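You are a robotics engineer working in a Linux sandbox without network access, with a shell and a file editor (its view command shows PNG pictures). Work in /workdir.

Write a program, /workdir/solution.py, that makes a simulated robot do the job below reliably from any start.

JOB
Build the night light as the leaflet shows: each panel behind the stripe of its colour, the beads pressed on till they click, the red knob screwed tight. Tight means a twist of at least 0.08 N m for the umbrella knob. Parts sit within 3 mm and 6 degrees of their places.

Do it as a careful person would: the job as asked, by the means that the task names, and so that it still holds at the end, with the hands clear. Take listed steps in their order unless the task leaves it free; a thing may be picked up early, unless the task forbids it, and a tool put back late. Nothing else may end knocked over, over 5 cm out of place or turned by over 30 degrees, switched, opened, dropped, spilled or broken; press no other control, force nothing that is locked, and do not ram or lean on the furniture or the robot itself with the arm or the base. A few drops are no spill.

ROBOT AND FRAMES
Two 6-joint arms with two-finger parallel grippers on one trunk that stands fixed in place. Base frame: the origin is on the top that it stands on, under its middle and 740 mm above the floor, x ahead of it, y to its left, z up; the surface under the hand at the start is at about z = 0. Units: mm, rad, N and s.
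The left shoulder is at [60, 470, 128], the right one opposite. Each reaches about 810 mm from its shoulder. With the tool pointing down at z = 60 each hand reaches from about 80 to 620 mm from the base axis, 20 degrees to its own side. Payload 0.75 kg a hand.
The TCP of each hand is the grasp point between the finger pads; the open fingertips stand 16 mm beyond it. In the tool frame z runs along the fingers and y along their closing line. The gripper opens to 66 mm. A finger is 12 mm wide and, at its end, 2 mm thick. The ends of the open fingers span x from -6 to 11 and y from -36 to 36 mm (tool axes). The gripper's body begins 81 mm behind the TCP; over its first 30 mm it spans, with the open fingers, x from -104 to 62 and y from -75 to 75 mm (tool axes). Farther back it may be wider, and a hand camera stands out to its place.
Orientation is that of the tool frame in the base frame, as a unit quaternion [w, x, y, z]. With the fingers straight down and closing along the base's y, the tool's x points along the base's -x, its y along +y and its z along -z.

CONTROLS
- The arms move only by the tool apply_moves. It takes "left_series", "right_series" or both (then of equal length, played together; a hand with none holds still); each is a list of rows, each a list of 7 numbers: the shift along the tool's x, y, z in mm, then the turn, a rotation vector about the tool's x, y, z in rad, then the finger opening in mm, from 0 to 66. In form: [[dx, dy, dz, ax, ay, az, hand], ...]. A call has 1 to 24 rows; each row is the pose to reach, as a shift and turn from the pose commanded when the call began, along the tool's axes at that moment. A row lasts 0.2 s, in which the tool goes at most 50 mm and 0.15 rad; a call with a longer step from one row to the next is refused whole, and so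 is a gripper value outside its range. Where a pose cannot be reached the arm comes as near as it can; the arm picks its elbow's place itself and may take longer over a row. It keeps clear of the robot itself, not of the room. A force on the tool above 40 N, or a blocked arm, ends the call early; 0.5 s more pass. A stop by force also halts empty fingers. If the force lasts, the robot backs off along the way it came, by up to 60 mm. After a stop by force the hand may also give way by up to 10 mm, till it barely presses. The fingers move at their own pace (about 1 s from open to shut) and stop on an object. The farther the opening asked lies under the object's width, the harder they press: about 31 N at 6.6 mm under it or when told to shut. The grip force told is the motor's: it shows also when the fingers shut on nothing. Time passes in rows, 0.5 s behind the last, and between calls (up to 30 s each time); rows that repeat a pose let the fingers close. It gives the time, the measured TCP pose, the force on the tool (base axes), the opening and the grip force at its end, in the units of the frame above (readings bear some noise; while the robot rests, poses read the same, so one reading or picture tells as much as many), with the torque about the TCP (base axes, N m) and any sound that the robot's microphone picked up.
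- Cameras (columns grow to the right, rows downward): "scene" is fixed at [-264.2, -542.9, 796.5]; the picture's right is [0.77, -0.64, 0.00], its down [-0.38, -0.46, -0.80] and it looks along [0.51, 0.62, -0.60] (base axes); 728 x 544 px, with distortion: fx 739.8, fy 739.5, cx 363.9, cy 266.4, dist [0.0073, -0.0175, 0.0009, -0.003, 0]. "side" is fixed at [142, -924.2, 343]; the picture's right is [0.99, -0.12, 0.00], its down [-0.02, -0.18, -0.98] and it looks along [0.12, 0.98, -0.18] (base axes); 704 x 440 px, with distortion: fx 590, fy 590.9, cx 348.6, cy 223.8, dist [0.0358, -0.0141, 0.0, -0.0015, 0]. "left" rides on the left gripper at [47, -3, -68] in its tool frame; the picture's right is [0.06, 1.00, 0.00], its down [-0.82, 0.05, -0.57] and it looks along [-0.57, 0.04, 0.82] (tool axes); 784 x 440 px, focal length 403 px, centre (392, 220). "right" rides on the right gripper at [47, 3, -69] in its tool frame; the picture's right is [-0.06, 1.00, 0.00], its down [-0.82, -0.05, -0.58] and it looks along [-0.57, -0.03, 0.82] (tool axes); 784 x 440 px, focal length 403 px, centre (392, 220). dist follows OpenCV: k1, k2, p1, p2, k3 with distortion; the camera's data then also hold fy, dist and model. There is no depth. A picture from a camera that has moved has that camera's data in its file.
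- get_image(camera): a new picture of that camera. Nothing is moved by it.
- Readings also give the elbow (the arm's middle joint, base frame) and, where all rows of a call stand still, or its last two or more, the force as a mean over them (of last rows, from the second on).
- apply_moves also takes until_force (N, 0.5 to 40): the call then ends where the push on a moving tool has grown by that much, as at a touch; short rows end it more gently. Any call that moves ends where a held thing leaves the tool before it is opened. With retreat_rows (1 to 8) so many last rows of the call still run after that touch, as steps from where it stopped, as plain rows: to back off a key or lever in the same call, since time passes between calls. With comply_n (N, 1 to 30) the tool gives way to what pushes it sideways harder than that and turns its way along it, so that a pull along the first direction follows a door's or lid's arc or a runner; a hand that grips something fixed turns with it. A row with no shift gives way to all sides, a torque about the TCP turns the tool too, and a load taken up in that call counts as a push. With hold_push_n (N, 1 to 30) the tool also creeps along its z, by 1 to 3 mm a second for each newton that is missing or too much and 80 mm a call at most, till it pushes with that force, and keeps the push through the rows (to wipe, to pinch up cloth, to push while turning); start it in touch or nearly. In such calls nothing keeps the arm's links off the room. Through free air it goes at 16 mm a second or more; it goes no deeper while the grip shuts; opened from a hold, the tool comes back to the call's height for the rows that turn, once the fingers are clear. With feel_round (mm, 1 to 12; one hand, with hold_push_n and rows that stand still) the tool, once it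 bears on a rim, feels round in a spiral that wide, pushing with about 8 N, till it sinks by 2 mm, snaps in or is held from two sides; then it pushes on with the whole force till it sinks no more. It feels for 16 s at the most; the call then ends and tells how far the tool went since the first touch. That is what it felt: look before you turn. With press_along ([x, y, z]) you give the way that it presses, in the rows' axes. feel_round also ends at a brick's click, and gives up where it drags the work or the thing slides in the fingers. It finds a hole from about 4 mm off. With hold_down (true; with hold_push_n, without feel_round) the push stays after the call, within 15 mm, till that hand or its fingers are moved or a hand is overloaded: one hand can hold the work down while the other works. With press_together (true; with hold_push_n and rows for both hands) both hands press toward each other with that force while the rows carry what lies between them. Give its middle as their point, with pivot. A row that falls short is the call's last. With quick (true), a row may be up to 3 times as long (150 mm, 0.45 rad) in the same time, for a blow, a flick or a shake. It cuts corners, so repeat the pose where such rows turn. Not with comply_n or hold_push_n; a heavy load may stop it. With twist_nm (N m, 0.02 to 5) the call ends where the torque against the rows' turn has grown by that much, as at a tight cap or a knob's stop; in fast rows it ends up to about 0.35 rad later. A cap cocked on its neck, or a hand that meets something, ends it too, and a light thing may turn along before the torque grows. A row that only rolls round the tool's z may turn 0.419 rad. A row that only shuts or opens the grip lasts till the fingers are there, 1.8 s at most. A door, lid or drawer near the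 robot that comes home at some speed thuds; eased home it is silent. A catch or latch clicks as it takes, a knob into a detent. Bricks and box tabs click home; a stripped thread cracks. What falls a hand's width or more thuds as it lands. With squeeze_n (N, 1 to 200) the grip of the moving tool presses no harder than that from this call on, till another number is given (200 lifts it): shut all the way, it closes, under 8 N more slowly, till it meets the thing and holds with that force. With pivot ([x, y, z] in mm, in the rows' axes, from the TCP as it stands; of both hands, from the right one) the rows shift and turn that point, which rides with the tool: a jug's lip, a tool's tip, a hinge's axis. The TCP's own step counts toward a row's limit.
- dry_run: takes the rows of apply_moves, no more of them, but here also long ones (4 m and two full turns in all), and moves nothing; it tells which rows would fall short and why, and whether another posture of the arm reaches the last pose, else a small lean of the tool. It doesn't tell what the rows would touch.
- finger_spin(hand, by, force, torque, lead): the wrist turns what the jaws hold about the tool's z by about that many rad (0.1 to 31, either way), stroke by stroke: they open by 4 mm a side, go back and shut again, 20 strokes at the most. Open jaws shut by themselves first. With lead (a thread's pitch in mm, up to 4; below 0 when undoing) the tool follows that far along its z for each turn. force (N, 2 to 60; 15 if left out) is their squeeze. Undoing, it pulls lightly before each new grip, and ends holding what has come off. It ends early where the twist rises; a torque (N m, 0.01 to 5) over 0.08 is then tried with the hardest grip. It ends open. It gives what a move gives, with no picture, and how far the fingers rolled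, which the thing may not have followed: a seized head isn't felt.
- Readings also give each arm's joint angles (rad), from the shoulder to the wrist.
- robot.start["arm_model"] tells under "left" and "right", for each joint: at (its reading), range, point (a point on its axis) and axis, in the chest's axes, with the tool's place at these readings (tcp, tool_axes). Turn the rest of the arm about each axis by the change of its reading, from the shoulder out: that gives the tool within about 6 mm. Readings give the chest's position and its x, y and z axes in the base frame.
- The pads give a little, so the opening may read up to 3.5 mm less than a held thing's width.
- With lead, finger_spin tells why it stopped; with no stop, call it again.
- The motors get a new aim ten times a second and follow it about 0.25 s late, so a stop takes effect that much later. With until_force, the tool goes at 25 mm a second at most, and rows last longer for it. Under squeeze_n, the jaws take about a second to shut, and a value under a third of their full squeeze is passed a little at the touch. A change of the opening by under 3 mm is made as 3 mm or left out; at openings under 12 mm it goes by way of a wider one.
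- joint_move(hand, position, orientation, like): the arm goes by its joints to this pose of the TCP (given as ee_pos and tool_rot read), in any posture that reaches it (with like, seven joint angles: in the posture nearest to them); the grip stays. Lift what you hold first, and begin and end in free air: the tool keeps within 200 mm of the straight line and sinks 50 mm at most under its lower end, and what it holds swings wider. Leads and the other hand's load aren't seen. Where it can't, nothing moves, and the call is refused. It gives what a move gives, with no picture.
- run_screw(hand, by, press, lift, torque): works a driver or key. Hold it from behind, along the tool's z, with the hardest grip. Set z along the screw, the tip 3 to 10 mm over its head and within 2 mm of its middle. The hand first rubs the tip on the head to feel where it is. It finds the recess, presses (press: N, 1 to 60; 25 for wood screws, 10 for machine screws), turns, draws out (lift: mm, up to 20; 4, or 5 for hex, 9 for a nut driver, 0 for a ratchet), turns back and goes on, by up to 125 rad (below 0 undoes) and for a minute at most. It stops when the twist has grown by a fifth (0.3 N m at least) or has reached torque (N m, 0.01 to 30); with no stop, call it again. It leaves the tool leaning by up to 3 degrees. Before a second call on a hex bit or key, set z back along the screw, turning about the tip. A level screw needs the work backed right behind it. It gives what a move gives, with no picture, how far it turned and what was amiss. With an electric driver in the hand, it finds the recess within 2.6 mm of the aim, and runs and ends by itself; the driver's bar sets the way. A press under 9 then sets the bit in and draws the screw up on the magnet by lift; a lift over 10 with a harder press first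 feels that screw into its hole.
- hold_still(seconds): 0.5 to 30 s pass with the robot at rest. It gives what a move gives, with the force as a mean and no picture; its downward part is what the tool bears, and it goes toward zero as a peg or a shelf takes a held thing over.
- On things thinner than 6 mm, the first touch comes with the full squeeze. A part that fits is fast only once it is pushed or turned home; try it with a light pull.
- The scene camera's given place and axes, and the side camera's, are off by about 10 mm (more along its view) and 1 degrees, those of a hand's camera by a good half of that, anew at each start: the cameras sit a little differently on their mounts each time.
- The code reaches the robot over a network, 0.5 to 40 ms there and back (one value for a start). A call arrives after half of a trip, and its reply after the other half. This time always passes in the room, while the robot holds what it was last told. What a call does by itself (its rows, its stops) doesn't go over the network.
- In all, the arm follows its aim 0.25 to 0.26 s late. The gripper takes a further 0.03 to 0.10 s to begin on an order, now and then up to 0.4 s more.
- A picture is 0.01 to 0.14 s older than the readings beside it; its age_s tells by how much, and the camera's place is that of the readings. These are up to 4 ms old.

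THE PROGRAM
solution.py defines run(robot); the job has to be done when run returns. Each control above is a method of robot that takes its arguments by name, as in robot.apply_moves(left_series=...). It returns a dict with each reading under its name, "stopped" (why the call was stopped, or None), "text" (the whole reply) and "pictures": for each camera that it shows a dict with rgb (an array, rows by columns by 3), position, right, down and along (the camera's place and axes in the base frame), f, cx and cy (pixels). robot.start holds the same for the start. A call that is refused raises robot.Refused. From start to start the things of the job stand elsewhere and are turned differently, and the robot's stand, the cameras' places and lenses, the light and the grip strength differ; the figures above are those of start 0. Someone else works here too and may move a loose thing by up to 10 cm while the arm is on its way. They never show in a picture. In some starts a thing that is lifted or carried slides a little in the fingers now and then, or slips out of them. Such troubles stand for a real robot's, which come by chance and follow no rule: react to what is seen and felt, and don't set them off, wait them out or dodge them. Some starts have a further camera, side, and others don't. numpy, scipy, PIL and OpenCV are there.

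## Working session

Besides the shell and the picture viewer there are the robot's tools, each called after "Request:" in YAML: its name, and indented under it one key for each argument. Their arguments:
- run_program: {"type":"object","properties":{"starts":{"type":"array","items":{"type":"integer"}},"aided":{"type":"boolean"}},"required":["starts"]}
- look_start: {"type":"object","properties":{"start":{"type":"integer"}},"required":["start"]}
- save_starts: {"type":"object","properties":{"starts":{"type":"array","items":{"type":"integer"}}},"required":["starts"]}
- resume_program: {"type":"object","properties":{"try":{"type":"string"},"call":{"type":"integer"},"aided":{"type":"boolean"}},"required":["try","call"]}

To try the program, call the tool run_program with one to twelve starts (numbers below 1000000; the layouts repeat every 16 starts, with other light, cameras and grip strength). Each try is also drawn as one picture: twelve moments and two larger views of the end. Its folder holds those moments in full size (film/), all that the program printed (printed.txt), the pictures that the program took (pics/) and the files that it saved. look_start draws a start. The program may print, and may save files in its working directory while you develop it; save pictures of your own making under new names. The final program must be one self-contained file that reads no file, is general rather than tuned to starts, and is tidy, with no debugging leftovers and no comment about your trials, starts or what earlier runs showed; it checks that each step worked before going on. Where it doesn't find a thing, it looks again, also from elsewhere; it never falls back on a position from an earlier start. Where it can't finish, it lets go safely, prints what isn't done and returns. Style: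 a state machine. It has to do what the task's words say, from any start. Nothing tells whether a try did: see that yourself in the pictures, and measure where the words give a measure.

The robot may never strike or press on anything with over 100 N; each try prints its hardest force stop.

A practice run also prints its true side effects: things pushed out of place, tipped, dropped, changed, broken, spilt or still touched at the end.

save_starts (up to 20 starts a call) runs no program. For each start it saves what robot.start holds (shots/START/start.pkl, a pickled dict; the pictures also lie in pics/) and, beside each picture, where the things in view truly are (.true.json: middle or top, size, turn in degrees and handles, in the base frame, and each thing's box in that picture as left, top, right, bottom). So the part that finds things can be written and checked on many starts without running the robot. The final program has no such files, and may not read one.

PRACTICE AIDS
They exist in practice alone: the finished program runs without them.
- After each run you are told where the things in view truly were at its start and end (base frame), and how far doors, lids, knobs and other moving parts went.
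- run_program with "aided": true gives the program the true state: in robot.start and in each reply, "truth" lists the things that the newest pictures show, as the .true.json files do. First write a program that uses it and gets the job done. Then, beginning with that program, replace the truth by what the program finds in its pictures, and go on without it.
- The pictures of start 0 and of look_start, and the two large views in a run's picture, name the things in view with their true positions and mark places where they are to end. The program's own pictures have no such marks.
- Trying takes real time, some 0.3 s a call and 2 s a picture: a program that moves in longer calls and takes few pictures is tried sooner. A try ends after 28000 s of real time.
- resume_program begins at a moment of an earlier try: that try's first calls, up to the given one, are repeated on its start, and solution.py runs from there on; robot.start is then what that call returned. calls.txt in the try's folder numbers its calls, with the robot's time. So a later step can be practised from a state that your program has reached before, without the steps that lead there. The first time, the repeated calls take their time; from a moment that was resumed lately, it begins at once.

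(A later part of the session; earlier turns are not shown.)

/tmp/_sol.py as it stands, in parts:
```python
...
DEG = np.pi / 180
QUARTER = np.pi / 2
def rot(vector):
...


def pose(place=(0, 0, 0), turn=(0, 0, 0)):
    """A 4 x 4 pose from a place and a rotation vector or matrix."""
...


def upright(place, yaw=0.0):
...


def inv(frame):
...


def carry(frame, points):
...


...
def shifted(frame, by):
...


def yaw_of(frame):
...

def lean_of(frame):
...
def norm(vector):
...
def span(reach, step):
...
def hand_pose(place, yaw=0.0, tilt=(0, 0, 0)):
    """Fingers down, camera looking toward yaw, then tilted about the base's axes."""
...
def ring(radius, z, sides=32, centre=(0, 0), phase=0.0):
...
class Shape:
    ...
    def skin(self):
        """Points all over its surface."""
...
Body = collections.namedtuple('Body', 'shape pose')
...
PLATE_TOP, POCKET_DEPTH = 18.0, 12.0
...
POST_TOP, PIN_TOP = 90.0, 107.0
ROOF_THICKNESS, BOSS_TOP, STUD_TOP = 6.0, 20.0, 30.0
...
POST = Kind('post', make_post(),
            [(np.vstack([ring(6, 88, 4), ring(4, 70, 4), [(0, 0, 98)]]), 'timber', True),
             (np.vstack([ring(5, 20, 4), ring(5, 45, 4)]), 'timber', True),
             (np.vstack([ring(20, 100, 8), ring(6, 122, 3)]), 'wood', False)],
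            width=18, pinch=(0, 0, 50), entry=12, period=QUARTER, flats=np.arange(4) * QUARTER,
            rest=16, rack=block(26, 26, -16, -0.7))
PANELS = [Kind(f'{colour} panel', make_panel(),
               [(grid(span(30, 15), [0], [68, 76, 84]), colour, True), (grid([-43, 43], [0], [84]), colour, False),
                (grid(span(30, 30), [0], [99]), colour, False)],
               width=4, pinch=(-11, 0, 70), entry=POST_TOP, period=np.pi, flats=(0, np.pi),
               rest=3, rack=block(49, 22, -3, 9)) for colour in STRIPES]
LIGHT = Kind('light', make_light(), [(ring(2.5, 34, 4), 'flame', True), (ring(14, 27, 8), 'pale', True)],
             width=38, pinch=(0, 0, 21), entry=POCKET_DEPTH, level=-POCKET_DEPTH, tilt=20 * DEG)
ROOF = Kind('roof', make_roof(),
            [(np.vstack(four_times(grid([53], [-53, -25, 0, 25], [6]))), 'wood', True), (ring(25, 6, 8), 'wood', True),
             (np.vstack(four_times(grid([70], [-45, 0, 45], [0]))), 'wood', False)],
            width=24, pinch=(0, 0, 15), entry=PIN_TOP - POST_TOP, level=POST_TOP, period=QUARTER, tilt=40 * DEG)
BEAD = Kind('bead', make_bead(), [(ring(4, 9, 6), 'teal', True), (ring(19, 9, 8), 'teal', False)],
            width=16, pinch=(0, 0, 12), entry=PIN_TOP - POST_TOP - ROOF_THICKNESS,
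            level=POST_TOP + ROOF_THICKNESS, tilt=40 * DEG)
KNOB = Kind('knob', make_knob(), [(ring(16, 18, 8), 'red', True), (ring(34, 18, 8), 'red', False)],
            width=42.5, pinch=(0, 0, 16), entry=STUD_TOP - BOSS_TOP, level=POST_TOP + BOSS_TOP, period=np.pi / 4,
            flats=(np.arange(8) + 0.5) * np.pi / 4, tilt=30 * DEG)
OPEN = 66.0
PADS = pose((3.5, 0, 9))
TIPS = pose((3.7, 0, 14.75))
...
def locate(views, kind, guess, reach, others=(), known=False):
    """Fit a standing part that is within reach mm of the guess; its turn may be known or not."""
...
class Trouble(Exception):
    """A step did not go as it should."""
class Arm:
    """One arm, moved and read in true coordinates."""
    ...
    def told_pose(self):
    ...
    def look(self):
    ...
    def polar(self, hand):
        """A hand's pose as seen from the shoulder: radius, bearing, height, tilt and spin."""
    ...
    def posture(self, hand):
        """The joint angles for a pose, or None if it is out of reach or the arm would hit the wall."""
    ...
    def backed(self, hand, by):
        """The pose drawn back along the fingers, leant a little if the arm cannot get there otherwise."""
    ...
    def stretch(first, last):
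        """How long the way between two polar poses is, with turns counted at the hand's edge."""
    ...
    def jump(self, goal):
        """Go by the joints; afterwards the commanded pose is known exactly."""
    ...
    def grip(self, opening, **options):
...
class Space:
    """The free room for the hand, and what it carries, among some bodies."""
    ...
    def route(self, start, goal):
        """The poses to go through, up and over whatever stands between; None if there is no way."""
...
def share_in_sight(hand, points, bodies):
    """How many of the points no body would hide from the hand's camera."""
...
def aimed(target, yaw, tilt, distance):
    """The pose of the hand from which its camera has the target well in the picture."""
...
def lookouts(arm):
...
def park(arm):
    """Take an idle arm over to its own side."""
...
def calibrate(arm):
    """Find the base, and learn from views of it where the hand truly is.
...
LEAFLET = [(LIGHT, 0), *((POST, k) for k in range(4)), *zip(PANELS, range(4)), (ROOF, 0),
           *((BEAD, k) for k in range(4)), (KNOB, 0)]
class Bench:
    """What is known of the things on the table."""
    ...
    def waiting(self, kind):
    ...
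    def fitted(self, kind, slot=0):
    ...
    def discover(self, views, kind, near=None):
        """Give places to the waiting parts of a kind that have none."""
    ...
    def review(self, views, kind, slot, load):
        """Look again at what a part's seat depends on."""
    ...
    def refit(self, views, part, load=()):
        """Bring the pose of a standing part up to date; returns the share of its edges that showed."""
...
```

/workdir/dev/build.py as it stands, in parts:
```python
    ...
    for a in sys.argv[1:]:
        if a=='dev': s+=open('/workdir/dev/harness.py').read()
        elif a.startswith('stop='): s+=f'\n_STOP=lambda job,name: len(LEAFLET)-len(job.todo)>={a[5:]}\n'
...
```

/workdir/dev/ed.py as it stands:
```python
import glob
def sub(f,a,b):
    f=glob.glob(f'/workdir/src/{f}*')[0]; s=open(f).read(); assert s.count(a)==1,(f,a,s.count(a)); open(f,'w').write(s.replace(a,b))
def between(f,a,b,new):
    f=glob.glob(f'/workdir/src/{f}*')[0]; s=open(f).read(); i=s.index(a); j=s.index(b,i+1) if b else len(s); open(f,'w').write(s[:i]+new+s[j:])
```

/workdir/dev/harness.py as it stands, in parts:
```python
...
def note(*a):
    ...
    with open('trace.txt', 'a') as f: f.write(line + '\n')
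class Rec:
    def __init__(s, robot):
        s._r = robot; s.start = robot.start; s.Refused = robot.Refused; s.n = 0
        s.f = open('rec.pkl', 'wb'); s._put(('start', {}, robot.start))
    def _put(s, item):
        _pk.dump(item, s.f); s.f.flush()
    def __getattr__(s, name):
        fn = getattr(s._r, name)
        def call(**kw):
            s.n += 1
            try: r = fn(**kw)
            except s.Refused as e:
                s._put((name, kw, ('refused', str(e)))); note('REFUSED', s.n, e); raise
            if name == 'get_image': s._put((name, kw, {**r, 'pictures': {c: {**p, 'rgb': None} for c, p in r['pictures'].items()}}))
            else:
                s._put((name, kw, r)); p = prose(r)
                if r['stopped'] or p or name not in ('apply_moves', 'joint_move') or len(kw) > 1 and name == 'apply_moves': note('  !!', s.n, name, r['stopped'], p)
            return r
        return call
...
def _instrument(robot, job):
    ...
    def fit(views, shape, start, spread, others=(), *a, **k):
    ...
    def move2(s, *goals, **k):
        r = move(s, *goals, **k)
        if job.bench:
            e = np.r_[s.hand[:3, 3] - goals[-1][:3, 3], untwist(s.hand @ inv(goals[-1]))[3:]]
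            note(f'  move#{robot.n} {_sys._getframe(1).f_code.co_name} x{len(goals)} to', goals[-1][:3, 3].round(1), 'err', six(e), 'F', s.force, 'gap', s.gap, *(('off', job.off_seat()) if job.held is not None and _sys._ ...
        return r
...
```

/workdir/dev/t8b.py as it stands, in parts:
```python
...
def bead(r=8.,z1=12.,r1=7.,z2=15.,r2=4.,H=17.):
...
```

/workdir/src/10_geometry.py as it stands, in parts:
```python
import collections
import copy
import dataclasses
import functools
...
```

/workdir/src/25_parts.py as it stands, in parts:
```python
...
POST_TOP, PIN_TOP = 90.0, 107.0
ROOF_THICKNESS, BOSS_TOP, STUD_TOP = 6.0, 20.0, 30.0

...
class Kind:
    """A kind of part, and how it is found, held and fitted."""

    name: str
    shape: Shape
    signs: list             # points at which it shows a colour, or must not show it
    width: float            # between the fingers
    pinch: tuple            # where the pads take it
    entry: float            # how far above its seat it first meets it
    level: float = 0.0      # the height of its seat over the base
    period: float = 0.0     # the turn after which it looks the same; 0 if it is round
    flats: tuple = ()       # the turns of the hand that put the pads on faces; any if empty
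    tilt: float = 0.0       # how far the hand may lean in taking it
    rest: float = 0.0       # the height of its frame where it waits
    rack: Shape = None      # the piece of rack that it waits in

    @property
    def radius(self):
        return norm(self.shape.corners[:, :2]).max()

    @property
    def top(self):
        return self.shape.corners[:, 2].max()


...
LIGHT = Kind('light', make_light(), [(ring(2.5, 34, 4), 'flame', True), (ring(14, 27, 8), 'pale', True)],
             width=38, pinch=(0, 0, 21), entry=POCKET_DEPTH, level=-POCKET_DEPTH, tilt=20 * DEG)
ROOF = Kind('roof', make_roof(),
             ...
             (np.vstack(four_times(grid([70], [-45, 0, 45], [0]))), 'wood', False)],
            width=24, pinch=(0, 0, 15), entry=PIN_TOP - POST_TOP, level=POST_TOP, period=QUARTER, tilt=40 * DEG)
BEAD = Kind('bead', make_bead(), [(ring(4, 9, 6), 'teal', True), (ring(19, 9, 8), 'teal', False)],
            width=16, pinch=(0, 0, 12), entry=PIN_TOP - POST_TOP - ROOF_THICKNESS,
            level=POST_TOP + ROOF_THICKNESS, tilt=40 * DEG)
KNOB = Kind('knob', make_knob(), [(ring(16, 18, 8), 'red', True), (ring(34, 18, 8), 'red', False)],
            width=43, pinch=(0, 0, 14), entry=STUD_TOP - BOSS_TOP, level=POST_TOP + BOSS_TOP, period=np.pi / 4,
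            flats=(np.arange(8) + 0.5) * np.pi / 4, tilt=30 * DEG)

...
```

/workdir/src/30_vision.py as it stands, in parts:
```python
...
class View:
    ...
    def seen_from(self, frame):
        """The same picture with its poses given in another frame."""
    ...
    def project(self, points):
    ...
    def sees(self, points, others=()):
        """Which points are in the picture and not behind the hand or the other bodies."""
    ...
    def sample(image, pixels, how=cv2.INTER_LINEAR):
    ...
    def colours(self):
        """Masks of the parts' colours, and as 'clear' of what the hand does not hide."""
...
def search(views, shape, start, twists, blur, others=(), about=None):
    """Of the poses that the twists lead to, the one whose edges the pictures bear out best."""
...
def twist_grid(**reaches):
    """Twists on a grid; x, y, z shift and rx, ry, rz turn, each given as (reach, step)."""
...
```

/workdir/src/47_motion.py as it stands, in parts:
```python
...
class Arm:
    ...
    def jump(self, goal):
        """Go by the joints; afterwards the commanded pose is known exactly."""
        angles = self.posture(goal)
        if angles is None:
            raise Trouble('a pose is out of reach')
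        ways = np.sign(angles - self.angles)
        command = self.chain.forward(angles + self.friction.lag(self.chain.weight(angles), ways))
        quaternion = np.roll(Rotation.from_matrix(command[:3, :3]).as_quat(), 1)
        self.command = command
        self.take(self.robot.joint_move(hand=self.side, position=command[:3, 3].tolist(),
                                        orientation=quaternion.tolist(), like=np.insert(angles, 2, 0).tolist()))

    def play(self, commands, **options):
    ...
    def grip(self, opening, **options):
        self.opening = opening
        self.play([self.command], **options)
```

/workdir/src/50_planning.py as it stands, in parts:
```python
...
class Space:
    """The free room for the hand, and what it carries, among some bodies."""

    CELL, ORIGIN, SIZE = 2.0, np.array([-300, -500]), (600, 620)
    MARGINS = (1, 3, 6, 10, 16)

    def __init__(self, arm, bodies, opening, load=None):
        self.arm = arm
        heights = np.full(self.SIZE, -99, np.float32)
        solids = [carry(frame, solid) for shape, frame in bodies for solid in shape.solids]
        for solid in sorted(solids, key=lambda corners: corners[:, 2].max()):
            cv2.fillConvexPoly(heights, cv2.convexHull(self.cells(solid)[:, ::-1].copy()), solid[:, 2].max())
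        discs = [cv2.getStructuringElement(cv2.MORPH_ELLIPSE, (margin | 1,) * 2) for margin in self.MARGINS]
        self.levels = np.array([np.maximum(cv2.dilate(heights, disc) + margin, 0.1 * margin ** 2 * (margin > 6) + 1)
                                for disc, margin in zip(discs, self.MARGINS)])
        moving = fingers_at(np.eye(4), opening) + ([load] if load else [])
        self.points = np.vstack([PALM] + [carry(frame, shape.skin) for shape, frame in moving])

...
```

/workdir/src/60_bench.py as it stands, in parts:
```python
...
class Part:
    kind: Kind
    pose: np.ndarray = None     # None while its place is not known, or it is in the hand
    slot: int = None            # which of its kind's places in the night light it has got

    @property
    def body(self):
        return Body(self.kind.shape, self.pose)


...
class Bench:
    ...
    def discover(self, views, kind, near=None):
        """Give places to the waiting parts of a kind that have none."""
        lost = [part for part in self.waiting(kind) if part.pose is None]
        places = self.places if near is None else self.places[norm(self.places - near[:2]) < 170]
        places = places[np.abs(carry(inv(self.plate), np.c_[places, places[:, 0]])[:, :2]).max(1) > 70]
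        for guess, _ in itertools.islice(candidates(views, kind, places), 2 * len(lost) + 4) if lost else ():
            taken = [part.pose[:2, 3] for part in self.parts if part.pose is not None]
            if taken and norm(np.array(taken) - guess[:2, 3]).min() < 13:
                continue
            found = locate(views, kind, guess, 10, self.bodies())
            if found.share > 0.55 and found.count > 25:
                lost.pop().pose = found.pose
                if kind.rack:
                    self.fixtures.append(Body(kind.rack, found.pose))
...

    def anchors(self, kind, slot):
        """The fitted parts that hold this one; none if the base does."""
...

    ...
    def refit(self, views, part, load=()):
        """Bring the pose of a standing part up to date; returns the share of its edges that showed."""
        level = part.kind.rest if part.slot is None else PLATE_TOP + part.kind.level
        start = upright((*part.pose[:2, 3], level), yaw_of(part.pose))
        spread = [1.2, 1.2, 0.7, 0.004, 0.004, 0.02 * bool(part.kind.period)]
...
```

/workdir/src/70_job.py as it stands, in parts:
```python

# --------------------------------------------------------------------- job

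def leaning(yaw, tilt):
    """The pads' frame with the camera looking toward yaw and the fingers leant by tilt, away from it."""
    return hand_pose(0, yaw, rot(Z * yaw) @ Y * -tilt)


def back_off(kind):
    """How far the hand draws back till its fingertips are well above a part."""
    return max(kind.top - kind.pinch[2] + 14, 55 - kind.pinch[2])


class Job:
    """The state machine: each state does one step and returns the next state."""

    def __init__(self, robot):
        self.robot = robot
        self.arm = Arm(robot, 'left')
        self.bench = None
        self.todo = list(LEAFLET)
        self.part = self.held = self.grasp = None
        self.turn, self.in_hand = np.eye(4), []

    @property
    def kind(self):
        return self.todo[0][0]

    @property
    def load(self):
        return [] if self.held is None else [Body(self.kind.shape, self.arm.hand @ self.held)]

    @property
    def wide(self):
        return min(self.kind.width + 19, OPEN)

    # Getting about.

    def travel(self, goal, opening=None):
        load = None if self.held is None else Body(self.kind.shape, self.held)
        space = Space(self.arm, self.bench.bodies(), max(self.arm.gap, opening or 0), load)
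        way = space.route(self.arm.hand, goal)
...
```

View /workdir/v/a.png

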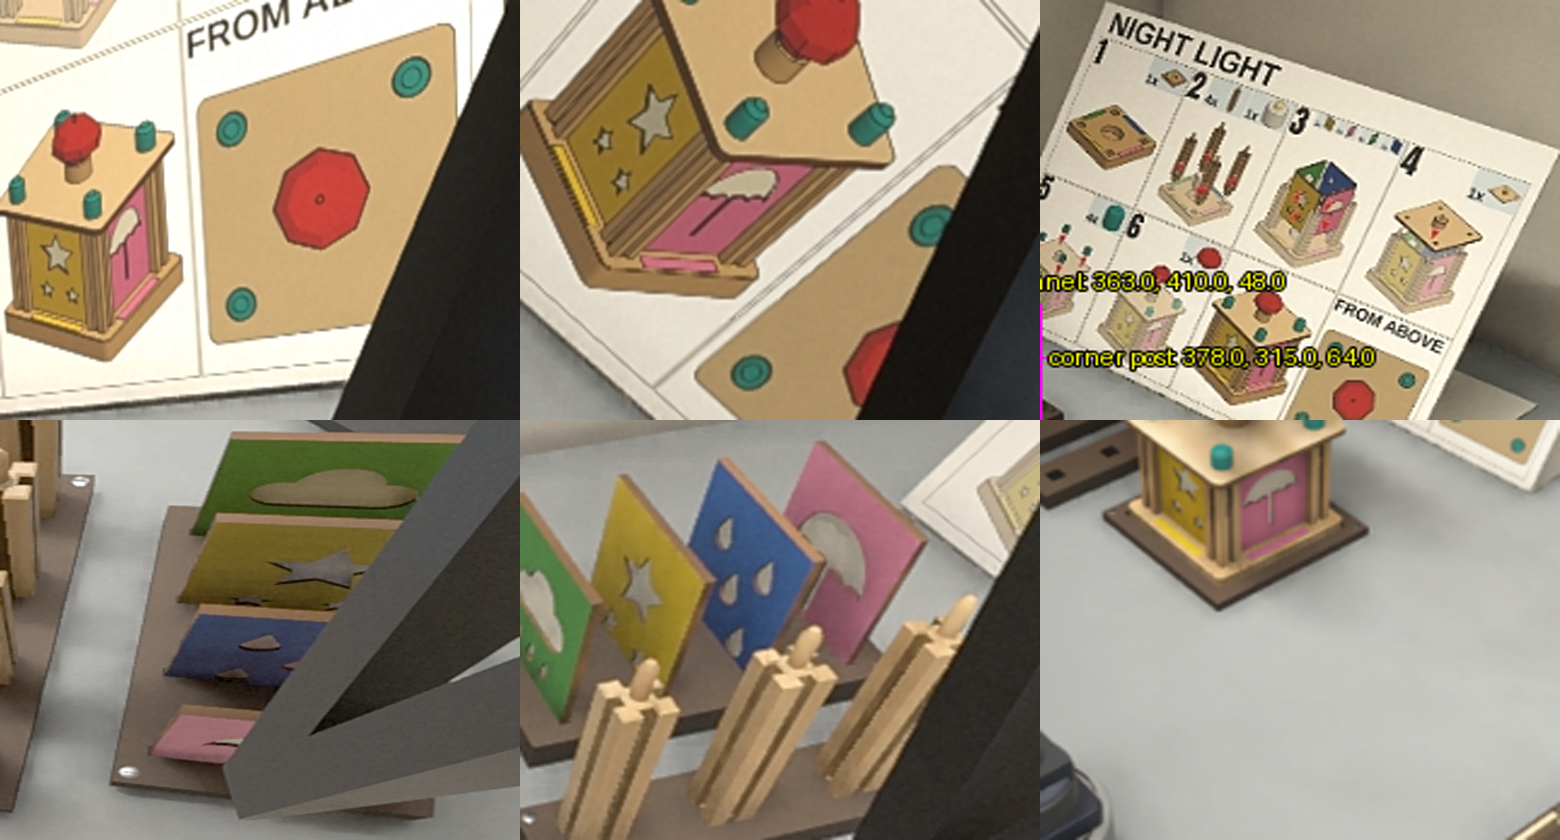

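```bash
cd /workdir/dev; cp -r ../src /tmp/src_bak1; python3 - <<'E'
from ed import *
sub('10',"import collections\n","import collections\nimport contextlib\n")
sub('25',"""    level: float = 0.0      # the height of its seat over the base
""","""    leeway: float = 0.8     # how far off to the side it may then be
    perch: float = 0.0      # how far above its seat it stays till it is pressed or screwed home
    level: float = 0.0      # the height of its seat over the base
""")
sub('25',"entry=POCKET_DEPTH, level","entry=POCKET_DEPTH, leeway=1.3, level")
sub('25',"entry=PIN_TOP - POST_TOP, level=POST_TOP, period=QUARTER, tilt=40 * DEG)","entry=PIN_TOP - POST_TOP, leeway=1.2,\n            level=POST_TOP, period=QUARTER, tilt=40 * DEG)")
sub('25',"entry=PIN_TOP - POST_TOP - ROOF_THICKNESS,\n","entry=PIN_TOP - POST_TOP - ROOF_THICKNESS, leeway=1.1, perch=1.3,\n")
sub('25',"entry=STUD_TOP - BOSS_TOP, level=POST_TOP + BOSS_TOP, period=np.pi / 4,\n            flats","entry=STUD_TOP - BOSS_TOP, leeway=1.0, perch=6.3,\n            level=POST_TOP + BOSS_TOP, period=np.pi / 4, flats")
sub('47',"""        self.command = command
        self.take(self.robot.joint_move(hand=self.side, position=command[:3, 3].tolist(),
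                                        orientation=quaternion.tolist(), like=np.insert(angles, 2, 0).tolist()))
""","""        reply = self.robot.joint_move(hand=self.side, position=command[:3, 3].tolist(),
                                      orientation=quaternion.tolist(), like=np.insert(angles, 2, 0).tolist())
        self.command = command
        self.take(reply)
""")
sub('47',"""        self.play([self.command], **options)
""","""        self.play([self.command], **options)

    def spin(self, turns, torque):
        \"\"\"Turn what stands between the fingers along its thread; tells whether the twist rose to torque.\"\"\"
        self.take(self.robot.finger_spin(hand=self.side, by=2 * np.pi * turns, force=15, torque=torque,
                                         lead=float(np.copysign(PITCH, turns))))
        self.command, self.opening = self.told_pose(), min(self.gap, OPEN)
        return 'torque asked' in str(self.reply['stopped'])
""")
sub('25',"ROOF_THICKNESS, BOSS_TOP, STUD_TOP = 6.0, 20.0, 30.0","ROOF_THICKNESS, BOSS_TOP, STUD_TOP, PITCH = 6.0, 20.0, 30.0, 1.0")
sub('50',"""    MARGINS = (1, 3, 6, 10, 16)
""","""    MARGINS = (1, 3, 6, 10, 16)
    FLOORS = (1, 1, 1, 20, 48)      # the wide margins also keep clear of loose parts that are not known
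""")
sub('50',"""np.maximum(cv2.dilate(heights, disc) + margin, 0.1 * margin ** 2 * (margin > 6) + 1)
                                for disc, margin in zip(discs, self.MARGINS)])""","""np.maximum(cv2.dilate(heights, disc) + margin, floor)
                                for disc, margin, floor in zip(discs, self.MARGINS, self.FLOORS)])""")
sub('60',"""    slot: int = None            # which of its kind's places in the night light it has got
""","""    level: float = 0.0          # the height at which it rests
    slot: int = None            # which of its kind's places in the night light it has got
    last: np.ndarray = None     # where it was when it was lost from sight

    def lose(self, place):
        self.pose, self.slot, self.last = None, None, place[:3, 3]
""")
sub('60',"""                lost.pop().pose = found.pose
""","""                part = lost.pop()
                part.pose, part.level = found.pose, kind.rest
""")
sub('60',"""    def anchors(self, kind, slot):""","""    def follow(self, view):
        \"\"\"Look around for the loose parts that this picture shows to be gone from their places.\"\"\"
        for part in self.parts:
            if part.slot is None and part.pose is not None and not part.kind.rack:
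                points, colour, _ = part.kind.signs[0]
                points = carry(part.pose, points)
                points = points[view.sees(points, self.bodies(part))]
                if len(points) > 3 and view.sample(view.colours[colour], view.project(points[None])).mean() < 60:
                    part.lose(part.pose)
                    self.discover([view], part.kind, part.last)

    def anchors(self, kind, slot):""")
sub('60',"""        level = part.kind.rest if part.slot is None else PLATE_TOP + part.kind.level
        start = upright((*part.pose[:2, 3], level), yaw_of(part.pose))""","""        start = upright((*part.pose[:2, 3], part.level), yaw_of(part.pose))""")
open('/workdir/src/70_job.py','w').write('''

# --------------------------------------------------------------------- job

TIGHT = 0.2     # N m: well over the twist asked for, and far from stripping the thread


def leaning(yaw, tilt):
    """The pads' frame with the camera looking toward yaw and the fingers leant by tilt, away from it."""
    return hand_pose(0, yaw, rot(Z * yaw) @ Y * -tilt)


def back_off(kind):
    """How far the hand draws back till its fingertips are well above a part."""
    return max(kind.top - kind.pinch[2] + 14, 55 - kind.pinch[2])


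class Job:
    """The state machine: each state does one step and returns the next state."""

    def __init__(self, robot):
        self.robot = robot
        self.arm = Arm(robot, 'left')
        self.bench = None
        self.todo = list(LEAFLET)
        self.part = None            # the part being worked on
        self.grasp = None           # where the hand is to take it
        self.held = None            # its pose in the hand, while it is held
        self.in_hand = []           # the pictures that show it held like that
        self.turn = np.eye(4)       # which way round it goes into its seat
        self.tries = self.troubles = 0

    def step(self, state):
        try:
            return state()
        except (Trouble, self.robot.Refused) as trouble:
            print(f'{self.kind.name if self.todo else "end"}, {state.__name__}: {trouble}')
            self.troubles += 1
            if state == self.give_up:
                return None
            return self.recover if self.troubles < 8 else self.give_up

    @property
    def kind(self):
        return self.todo[0][0]

    @property
    def load(self):
        return [] if self.held is None else [Body(self.kind.shape, self.arm.hand @ self.held)]

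    @property
    def wide(self):
        return min(self.kind.width + 19, OPEN)

    @property
    def gripping(self):
        return self.held is not None and self.arm.gap > self.kind.width - 3.6

    @property
    def clicked(self):
        """How many beads are clicked on, going by the sounds."""
        return self.arm.sounds.count('snap') - self.arm.sounds.count('pop')

    # Getting about.

    def space(self, opening=0):
        load = None if self.held is None else Body(self.kind.shape, self.held)
        return Space(self.arm, self.bench.bodies(), max(self.arm.gap, opening), load)

    def move(self, *goals, **options):
        stopped = self.arm.move(*goals, **options)
        if stopped:
            raise Trouble(f'the move was stopped ({stopped})')

    def travel(self, goal, opening=None):
        way = self.space(opening or 0).route(self.arm.hand, goal)
        if way is None:
            raise Trouble('there is no free way')
        self.move(*way, opening=opening)
        with contextlib.suppress(self.robot.Refused):
            self.arm.jump(goal)

    def get_clear(self, least):
        """Draw the hand away till there is room round it: straight up with a part, else along the fingers."""
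        hand, space = self.arm.hand, self.space()
        ways = [self.arm.backed(hand, by) if self.held is None else shifted(hand, Z * by) for by in least + np.arange(0, 120, 8)]
        self.move(next((way for way in ways if space.clearance(way) >= 6), ways[0]), stride=12)

    def best_hand(self, options, part, back, marks, opening):
        """Of (pose of the hand, cost, tag) the one that is free, handy and lets the camera see the marks."""
        arm, bodies = self.arm, self.bench.bodies(part)
        space, spin = Space(arm, bodies, opening), arm.polar(arm.hand)[5]
        best = None
        for hand, cost, tag in sorted(options, key=lambda option: option[1]):
            if best and cost >= best[0]:
                break
            if not space.clearance(hand):
                continue
            way = [hand, arm.backed(hand, back / 2), arm.backed(hand, back)]
            clearance = min(10, *map(space.clearance, way))
            if clearance:
                own, elbow = arm.polar(hand)[5], min(arm.posture(stop)[2] for stop in way)
                cost += 10 / clearance - 1 + 0.15 * abs(own - spin) + 0.1 * own ** 2 + 5 * max(0.95 - elbow, 0)
                cost += 5 * (1 - share_in_sight(way[1], marks, bodies))
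                if not best or cost < best[0]:
                    best = cost, hand, tag
        return best

    def plan_grasp(self, part):
        kind = part.kind
        options = []
        for yaw, tilt in itertools.product(kind.flats if len(kind.flats) else np.arange(24) * 15 * DEG, span(kind.tilt, 10 * DEG)):
            pinch = rot(Z * yaw) @ kind.pinch
            cost = 4 * abs(tilt) + (kind is ROOF) * np.cos(2 * yaw) ** 2
            options.append((part.pose @ pose(pinch) @ leaning(yaw, tilt) @ inv(PADS), cost, part))
        marks = carry(part.pose, kind.shape.skin[::9] * [1, 1, 0.8] + 4 * Z)
        return self.best_hand(options, part, back_off(kind), marks, self.wide)

    # The part in the hand.

    def hand_at(self, height):
        """Where the hand has the part that high over its seat."""
        return shifted(self.bench.seat(*self.todo[0]), Z * height) @ self.turn @ inv(self.held)

    def off_seat(self):
        """How far the part in the hand is from its seat."""
        return carry(self.arm.hand, self.held[:3, 3]) - self.bench.seat(*self.todo[0])[:3, 3]

    def check_load(self, view):
        """See how the part lies in the fingers now."""
        if not self.gripping:
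            raise Trouble('the part is not in the fingers')
        shape, bodies = self.kind.shape, [Body(shape, inv(view.hand) @ frame) for shape, frame in self.bench.bodies()]
        view = view.seen_from(view.hand)
        still = fit([view], shape, self.held, [0.1] * 3 + [0.002] * 3, bodies, (1.5,), PADS)
        play = [2, 0.5, 2, 0.015, 0.04, 0.02]
        moved = fit([view], shape, self.held, play, bodies, (12, 8, 4, 2.5, 1.5), PADS)
        if max(still.share, moved.share) < 0.65:
            start = search([view], shape, self.held, twist_grid(x=(9, 1), z=(14, 1), ry=(0.36, 0.03)), 2, bodies, PADS)
            moved = max(moved, fit([view], shape, start, play, bodies, (8, 4, 2.5, 1.5), PADS), key=lambda found: found.share)
        if moved.share > still.share + 0.06:
            self.held, self.in_hand = moved.pose, [view]
        else:
            self.in_hand = self.in_hand[-3:] + [view]
            self.held = fit(self.in_hand, shape, self.held, np.array(play) / 4, bodies, (2.5, 1.5), PADS).pose

    def sight_seat(self):
        view = self.arm.look()
        self.check_load(view)
        self.bench.review([view], *self.todo[0], self.load)

    def lower_to(self, height, stride):
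        """Lower the part till it is that high over its seat; tells whether it got there."""
        for push in (0, 7):
            self.move(self.hand_at(height), stride=stride, push=push)
            self.sight_seat()
            short = self.off_seat()[2] - max(height, self.kind.perch)
            if short < 1:
                break
        return short < 2.5

    def tamp(self, bead):
        """Bear down on a bead with the shut fingertips, harder and harder, till it clicks."""
        arm, clicked = self.arm, self.clicked

        def over(yaw):
            return hand_pose(carry(bead.pose, Z * BEAD.top), yaw) @ inv(TIPS)

        best = self.best_hand([(over(yaw), 0, yaw) for yaw in np.arange(24) * 15 * DEG], bead, 25,
                              carry(bead.pose, ring(8, 9, 8)), 0)
        if not best:
            raise Trouble('the bead cannot be reached')
        self.travel(shifted(best[1], Z * 25), 0)
        self.bench.refit([arm.look()], bead)
        hand = over(best[2])
        for _ in range(3):
            self.move(shifted(hand, Z * 8), shifted(hand, Z * 2.5), stride=5)
            if norm(arm.hand[:2, 3] - hand[:2, 3]) < 1.2:
                break
        for push in (4, 14, 19, 24, 29):
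            if arm.move(hand, push=push) or self.clicked > clicked or arm.hand[2, 3] < hand[2, 3] - 4:
                break
        self.move(shifted(hand, Z * 28), stride=8)

    # The states.

    def start(self):
        park(Arm(self.robot, 'right'))
        plate, views = calibrate(self.arm)
        self.bench = Bench(plate, self.arm.shoulder)
        for lookout in lookouts(self.arm)[1:7][::-1]:
            self.move(lookout)
            views.append(self.arm.look())
        for kind in (POST, *PANELS, LIGHT, ROOF, KNOB, BEAD):
            self.bench.discover(views, kind)
        return self.choose

    def choose(self):
        """Pick the handiest part of the kind that comes next."""
        parts = [part for part in self.bench.waiting(self.kind) if part.pose is not None]
        if not parts:
            return self.seek
        plans = [plan for plan in map(self.plan_grasp, parts) if plan]
        if not plans:
            for part in parts:
                part.lose(part.pose)
            raise Trouble('the part cannot be reached')
        _, self.grasp, self.part = min(plans, key=lambda plan: plan[0])
        return self.approach

    def seek(self):
        """Look for the part where it was last, then all over the table."""
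        arm, views = self.arm, []
        near = [aimed(part.last * [1, 1, 0], arm.polar(pose(part.last))[1] + spin, (0, 0), 280)
                for part in self.bench.waiting(self.kind) if part.last is not None for spin in (-1.2, 1.2)]
        far = sorted(lookouts(arm), key=lambda hand: arm.stretch(arm.polar(hand), arm.polar(arm.hand)))
        for lookout in near + far:
            if self.space(OPEN).clearance(lookout) >= 10:
                self.travel(lookout, OPEN)
                views.append(arm.look())
                self.bench.discover(views, self.kind)
                if any(part.pose is not None for part in self.bench.waiting(self.kind)):
                    return self.choose
        self.troubles += 3
        raise Trouble('the part is nowhere to be seen')

    def approach(self):
        """Go over the part and see whether it is still there."""
        part, before = self.part, self.part.pose
        self.travel(self.arm.backed(self.grasp, back_off(self.kind)), self.wide)
        view = self.arm.look()
        found = locate([view], self.kind, before, 4, self.bench.bodies(part), known=True)
        if found.share < 0.5:
            part.lose(before)
            self.bench.discover([view], self.kind, part.last)
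            return self.choose
        part.pose = found.pose
        self.bench.follow(view)
        self.grasp = found.pose @ inv(before) @ self.grasp
        if part.pose is None or not Space(self.arm, self.bench.bodies(part), self.wide).clearance(self.grasp):
            return self.choose
        return self.take

    def take(self):
        part, arm = self.part, self.arm
        relative = inv(part.pose) @ self.grasp
        self.move(arm.backed(self.grasp, 8), stride=20)
        if self.bench.refit([arm.look()], part) < 0.4:
            part.lose(part.pose)
            raise Trouble('the part is not between the fingers')
        for _ in range(2):
            goal = arm.backed(part.pose @ relative, 1)
            self.move(goal, stride=4)
            if norm(arm.hand[:3, 3] - goal[:3, 3]) < 1.5:
                break
        self.bench.refit([arm.look()], part)
        arm.grip(0)
        view = arm.look()
        held = inv(view.hand) @ part.pose
        self.held, self.in_hand = shifted(held, -Y * held[1, 3]), []
        part.lose(part.pose)
        self.check_load(view)
        self.get_clear(22)
        self.check_load(arm.look())
        return self.bring

    def bring(self):
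        """Choose which way round the part goes in, and carry it over its seat."""
        kind, options = self.kind, []
        hover = kind.entry + 14 + (PIN_TOP - POST_TOP) * (kind in PANELS)
        for yaw in np.arange(0, 2 * np.pi - 0.01, kind.period if kind.period and kind is not KNOB else 15 * DEG):
            self.turn = upright((0, 0, 0), yaw)
            if self.arm.posture(self.hand_at(hover)) is not None:
                options.append((self.hand_at(kind.perch), 0, self.turn))
        marks = carry(self.bench.seat(*self.todo[0]), ring(kind.radius, 3, 12))
        best = self.best_hand(options, None, back_off(kind), marks, self.wide)
        if not best:
            raise Trouble('the seat cannot be reached')
        self.turn, self.tries = best[2], 0
        self.travel(self.hand_at(hover))
        self.sight_seat()
        return self.line_up

    def line_up(self):
        """Bring the part just over its seat."""
        entry = self.kind.entry
        for _ in range(4):
            self.move(self.hand_at(entry + 8), stride=6)
            self.move(self.hand_at(entry + 2.5), stride=3)
            self.sight_seat()
            if norm(self.off_seat()[:2]) < self.kind.leeway:
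                break
        return self.insert

    def insert(self):
        kind = self.kind
        for height in sorted({max(height, kind.perch - 1) for height in (kind.entry - 5, kind.entry - 20, -1)}, reverse=True):
            if not self.lower_to(height, 4 if height > kind.entry - 21 else 10):
                self.tries += 1
                if self.tries > 3:
                    raise Trouble('the part does not go in')
                self.move(shifted(self.arm.hand, Z * (kind.entry + 8 - self.off_seat()[2])), stride=8)
                return self.line_up
        return self.release

    def release(self):
        arm, part = self.arm, self.part
        self.move(arm.hand)
        part.pose, self.held = arm.hand @ self.held, None
        part.slot, part.level = self.todo[0][1], PLATE_TOP + self.kind.level + self.kind.perch
        arm.grip(self.wide)
        self.move(arm.backed(arm.hand, back_off(self.kind)), stride=14)
        return self.inspect

    def inspect(self):
        """See that the part stayed in its seat when it was let go."""
        part, view = self.part, self.arm.look()
        seat = shifted(self.bench.seat(*self.todo[0]), Z * self.kind.perch) @ self.turn
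        self.bench.refit([view], part)
        found = fit([view], self.kind.shape, part.pose, [1, 1, 2, 0.02, 0.02, 0.02], self.bench.bodies(part), (8, 4, 2.5, 1.5))
        if found.share < 0.4:
            part.lose(seat)
            raise Trouble('the part is not in its seat')
        if norm(found.pose[:2, 3] - seat[:2, 3]) > 3 or found.pose[2, 3] > seat[2, 3] + 3 or lean_of(found.pose) > 4 * DEG:
            part.pose, part.level, part.slot = found.pose, found.pose[2, 3], None
            raise Trouble('the part does not sit right')
        self.tries = 0
        return {BEAD: self.press, KNOB: self.screw}.get(self.kind, self.advance)

    def press(self):
        while self.clicked <= self.part.slot:
            self.tries += 1
            if self.tries > 3:
                self.part.slot = None
                raise Trouble('the bead does not click')
            self.tamp(self.part)
        self.part.level = PLATE_TOP + BEAD.level
        return self.advance

    def screw(self):
        """Take the knob from straight above and give it a few turns."""
        arm, knob = self.arm, self.part

        def round_it():
            hands = [hand_pose(carry(knob.pose, Z * 22), yaw_of(knob.pose) + flat) for flat in KNOB.flats]
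            return min(hands, key=lambda hand: abs(arm.polar(hand)[5]))

        def sight(sunk=0.0):
            guess = upright(knob.pose[:3, 3] - Z * sunk, yaw_of(knob.pose))
            found = locate([arm.look()], KNOB, guess, 3.6, self.bench.bodies(knob))
            if found.share < 0.5:
                knob.lose(knob.pose)
                raise Trouble('the knob is not on the stud')
            knob.pose, knob.level = found.pose, found.pose[2, 3]
            return knob.level - self.bench.seat(KNOB, 0)[2, 3]

        self.tries += 1
        if self.tries > 8:
            self.troubles += 3
            raise Trouble('the knob does not get tight')
        if norm(arm.hand[:3, 3] - round_it()[:3, 3]) > 15:
            self.travel(shifted(round_it(), Z * 35), self.wide)
            sight()
        self.move(shifted(round_it(), Z * 8), stride=10)
        arm.jump(shifted(round_it(), Z * 6))
        self.move(round_it(), stride=3)
        tight = arm.spin(3, TIGHT)
        if sight(PITCH * abs(arm.reply['fingers rolled']) / (2 * np.pi)) > 3:
            if tight:
                arm.spin(-1, 2 * TIGHT)
                sight()
            return self.screw
        if not tight:
            return self.screw
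        arm.jump(shifted(arm.hand, Z * 6))
        self.get_clear(35)
        return self.advance

    def advance(self):
        self.todo.pop(0)
        self.part, self.troubles = None, 0
        return self.choose if self.todo else self.finish

    def finish(self):
        """Press home again any bead that was heard to come loose, and take the hand away."""
        for slot in range(4):
            if self.clicked < 4:
                self.tamp(self.bench.fitted(BEAD, slot))
        self.travel(lookouts(self.arm)[8], OPEN)
        print('The night light is built.' if self.clicked >= 4 else 'Not done: a bead did not click.')
        return None

    def recover(self):
        """Get the hand clear, then go on from what it still holds."""
        arm = self.arm
        if self.bench is None:
            return self.start
        if self.held is not None:
            arm.grip(0)
            if not self.gripping:
                self.part.lose(arm.hand)
                self.held = None
        self.get_clear(10)
        if self.held is not None:
            self.check_load(arm.look())
            return self.bring
        if not self.todo:
            return self.finish
        return self.choose if self.part is None or self.part.slot is None else self.inspect

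    def give_up(self):
        print('Not done:', ', '.join(kind.name for kind, _ in self.todo) or 'the last check')
        return None


def run(robot):
    job = Job(robot)
    state = job.start
    while state:
        state = job.step(state)
''')
s=open('harness.py').read()
s=s.replace("""note(f'  move#{robot.n} {_sys._getframe(1).f_code.co_name} x{len(goals)} to'""","""who = _sys._getframe(2 if _sys._getframe(1).f_code.co_name == 'move' else 1).f_code.co_name
            note(f'  move#{robot.n} {who}{k.get("push") or ""} x{len(goals)} to'""").replace("job.held is not None and _sys._getframe(1).f_code.co_name not in ('take',)","job.held is not None and who not in ('take', 'get_clear')")
s=s.replace("class Rec:","""_print = print
def print(*a): note('  >>', *a); _print(*a)
class Rec:""")
open('harness.py','w').write(s)
E
cd ..; python3 dev/build.py dev
```

```text
1780 lines
```

Request:
run_program:
  starts: [5,6]

```text
start 5: the program ran to its end; ended at 484 s after 389 calls; force stops 0; side effects: none; picture: runs/020_start5/film.png
truly, at the start (base frame, mm): battery light middle [142.0, 75.0, 21.0], turned -85.0 degrees; corner post middle [222.0, 315.0, 64.0], turned -90.0 degrees; corner post middle [274.0, 315.0, 64.0], turned -90.0 degrees; corner post middle [326.0, 315.0, 64.0], turned -90.0 degrees; corner post middle [378.0, 315.0, 64.0], turned -90.0 degrees; side panel middle [321.0, 410.0, 48.0], turned -90.0 degrees; side panel middle [237.0, 410.0, 48.0], turned -90.0 degrees; side panel middle [363.0, 410.0, 48.0], turned -90.0 degrees; side panel middle [279.0, 410.0, 48.0], turned -90.0 degrees; roof plate middle [476.0, -53.0, 15.0], turned -103.0 degrees; cap bead middle [138.0, 249.0, 9.0], turned -83.0 degrees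; cap bead middle [177.0, 236.0, 9.0], turned -61.0 degrees; cap bead middle [148.0, 165.0, 9.0], turned 156.0 degrees; cap bead middle [268.0, 71.0, 9.0], turned -82.0 degrees; umbrella knob middle [225.0, -12.0, 18.0], turned 126.0 degrees; long divider middle [300.0, -188.0, 14.0], turned 0.0 degrees
truly, at the end (base frame, mm): battery light middle [300.0, 184.0, 26.0], turned -52.0 degrees; corner post middle [341.0, 226.0, 66.0], turned -90.0 degrees; corner post middle [257.0, 226.0, 66.0], turned -90.0 degrees; corner post middle [257.0, 142.0, 66.0], turned -90.0 degrees; corner post middle [341.0, 142.0, 66.0], turned -89.0 degrees; side panel middle [341.0, 184.0, 63.0], turned 90.0 degrees; side panel middle [299.0, 226.0, 63.0], turned 0.0 degrees; side panel middle [299.0, 142.0, 63.0], turned 0.0 degrees; side panel middle [258.0, 185.0, 63.0], turned -90.0 degrees; roof plate middle [476.0, -53.0, 15.0], turned -103.0 degrees; cap bead middle [138.0, 249.0, 9.0], turned -83.0 degrees; cap bead middle [177.0, 236.0, 9.0], turned -61.0 degrees; cap bead middle [148.0, 165.0, 9.0], turned 156.0 degrees; cap bead middle [268.0, 71.0, 9.0], turned -82.0 degrees; umbrella knob middle [225.0, -12.0, 18.0], turned 126.0 degrees; paint case middle [310.0, -445.0, 26.0], turned -90.0 degrees
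pink panel, inspect: the part does not sit right
pink panel, take: the part is not between the fingers
pink panel, seek: the part is nowhere to be seen
pink panel, seek: the part is nowhere to be seen
Not done: pink panel, roof, bead, bead, bead, bead, knob
left 7 calls 389 sim 483.6 real 461

start 6: the program ran to its end; ended at 560 s after 551 calls; force stops 0; side effects: light bead is still touched; light bead is still touched; picture: runs/020_start6/film.png
truly, at the start (base frame, mm): battery light middle [135.0, 112.0, 21.0], turned -79.0 degrees; corner post middle [222.0, 315.0, 64.0], turned -90.0 degrees; corner post middle [274.0, 315.0, 64.0], turned -90.0 degrees; corner post middle [326.0, 315.0, 64.0], turned -90.0 degrees; corner post middle [378.0, 315.0, 64.0], turned -90.0 degrees; side panel middle [321.0, 410.0, 48.0], turned -90.0 degrees; side panel middle [237.0, 410.0, 48.0], turned -90.0 degrees; side panel middle [363.0, 410.0, 48.0], turned -90.0 degrees; side panel middle [279.0, 410.0, 48.0], turned -90.0 degrees; roof plate middle [313.0, -85.0, 15.0], turned -80.0 degrees; cap bead middle [139.0, 195.0, 9.0], turned 108.0 degrees; cap bead middle [157.0, 231.0, 9.0], turned 12.0 degrees; cap bead middle [294.0, 48.0, 9.0], turned -105.0 degrees; cap bead middle [205.0, 39.0, 9.0], turned -70.0 degrees; umbrella knob middle [144.0, 32.0, 18.0], turned 157.0 degrees; paint case middle [310.0, -445.0, 26.0], turned -90.0 degrees
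truly, at the end (base frame, mm): battery light middle [299.0, 184.0, 26.0], turned -48.0 degrees; corner post middle [313.0, 229.0, 89.0], turned -79.0 degrees; corner post middle [231.0, 216.0, 106.0], turned -78.0 degrees; corner post middle [248.0, 134.0, 123.0], turned -87.0 degrees; corner post middle [344.0, 140.0, 66.0], turned -89.0 degrees; side panel middle [326.0, 179.0, 66.0], turned 120.0 degrees; side panel middle [267.0, 217.0, 68.0], turned 9.0 degrees; side panel middle [298.0, 136.0, 63.0], turned 8.0 degrees; side panel middle [229.0, 162.0, 49.0], turned -78.0 degrees; roof plate middle [289.0, 194.0, 161.0], turned -78.0 degrees; cap bead middle [322.0, 241.0, 144.0], turned 146.0 degrees; cap bead middle [257.0, 146.0, 196.0], turned 74.0 degrees; cap bead middle [257.0, 146.0, 178.0], turned -98.0 degrees; cap bead middle [240.0, 228.0, 162.0], turned -49.0 degrees; umbrella knob middle [144.0, 32.0, 18.0], turned 157.0 degrees; night light base middle [299.0, 185.0, 9.0], turned -90.0 degrees
bead, inspect: the part does not sit right
bead, insert: the part does not go in
bead, bring: the seat cannot be reached
bead, bring: the seat cannot be reached
bead, bring: the seat cannot be reached
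bead, bring: the seat cannot be reached
bead, bring: the seat cannot be reached
bead, bring: the seat cannot be reached
Not done: bead, bead, knob
left 3 calls 551 sim 559.8 real 645
```

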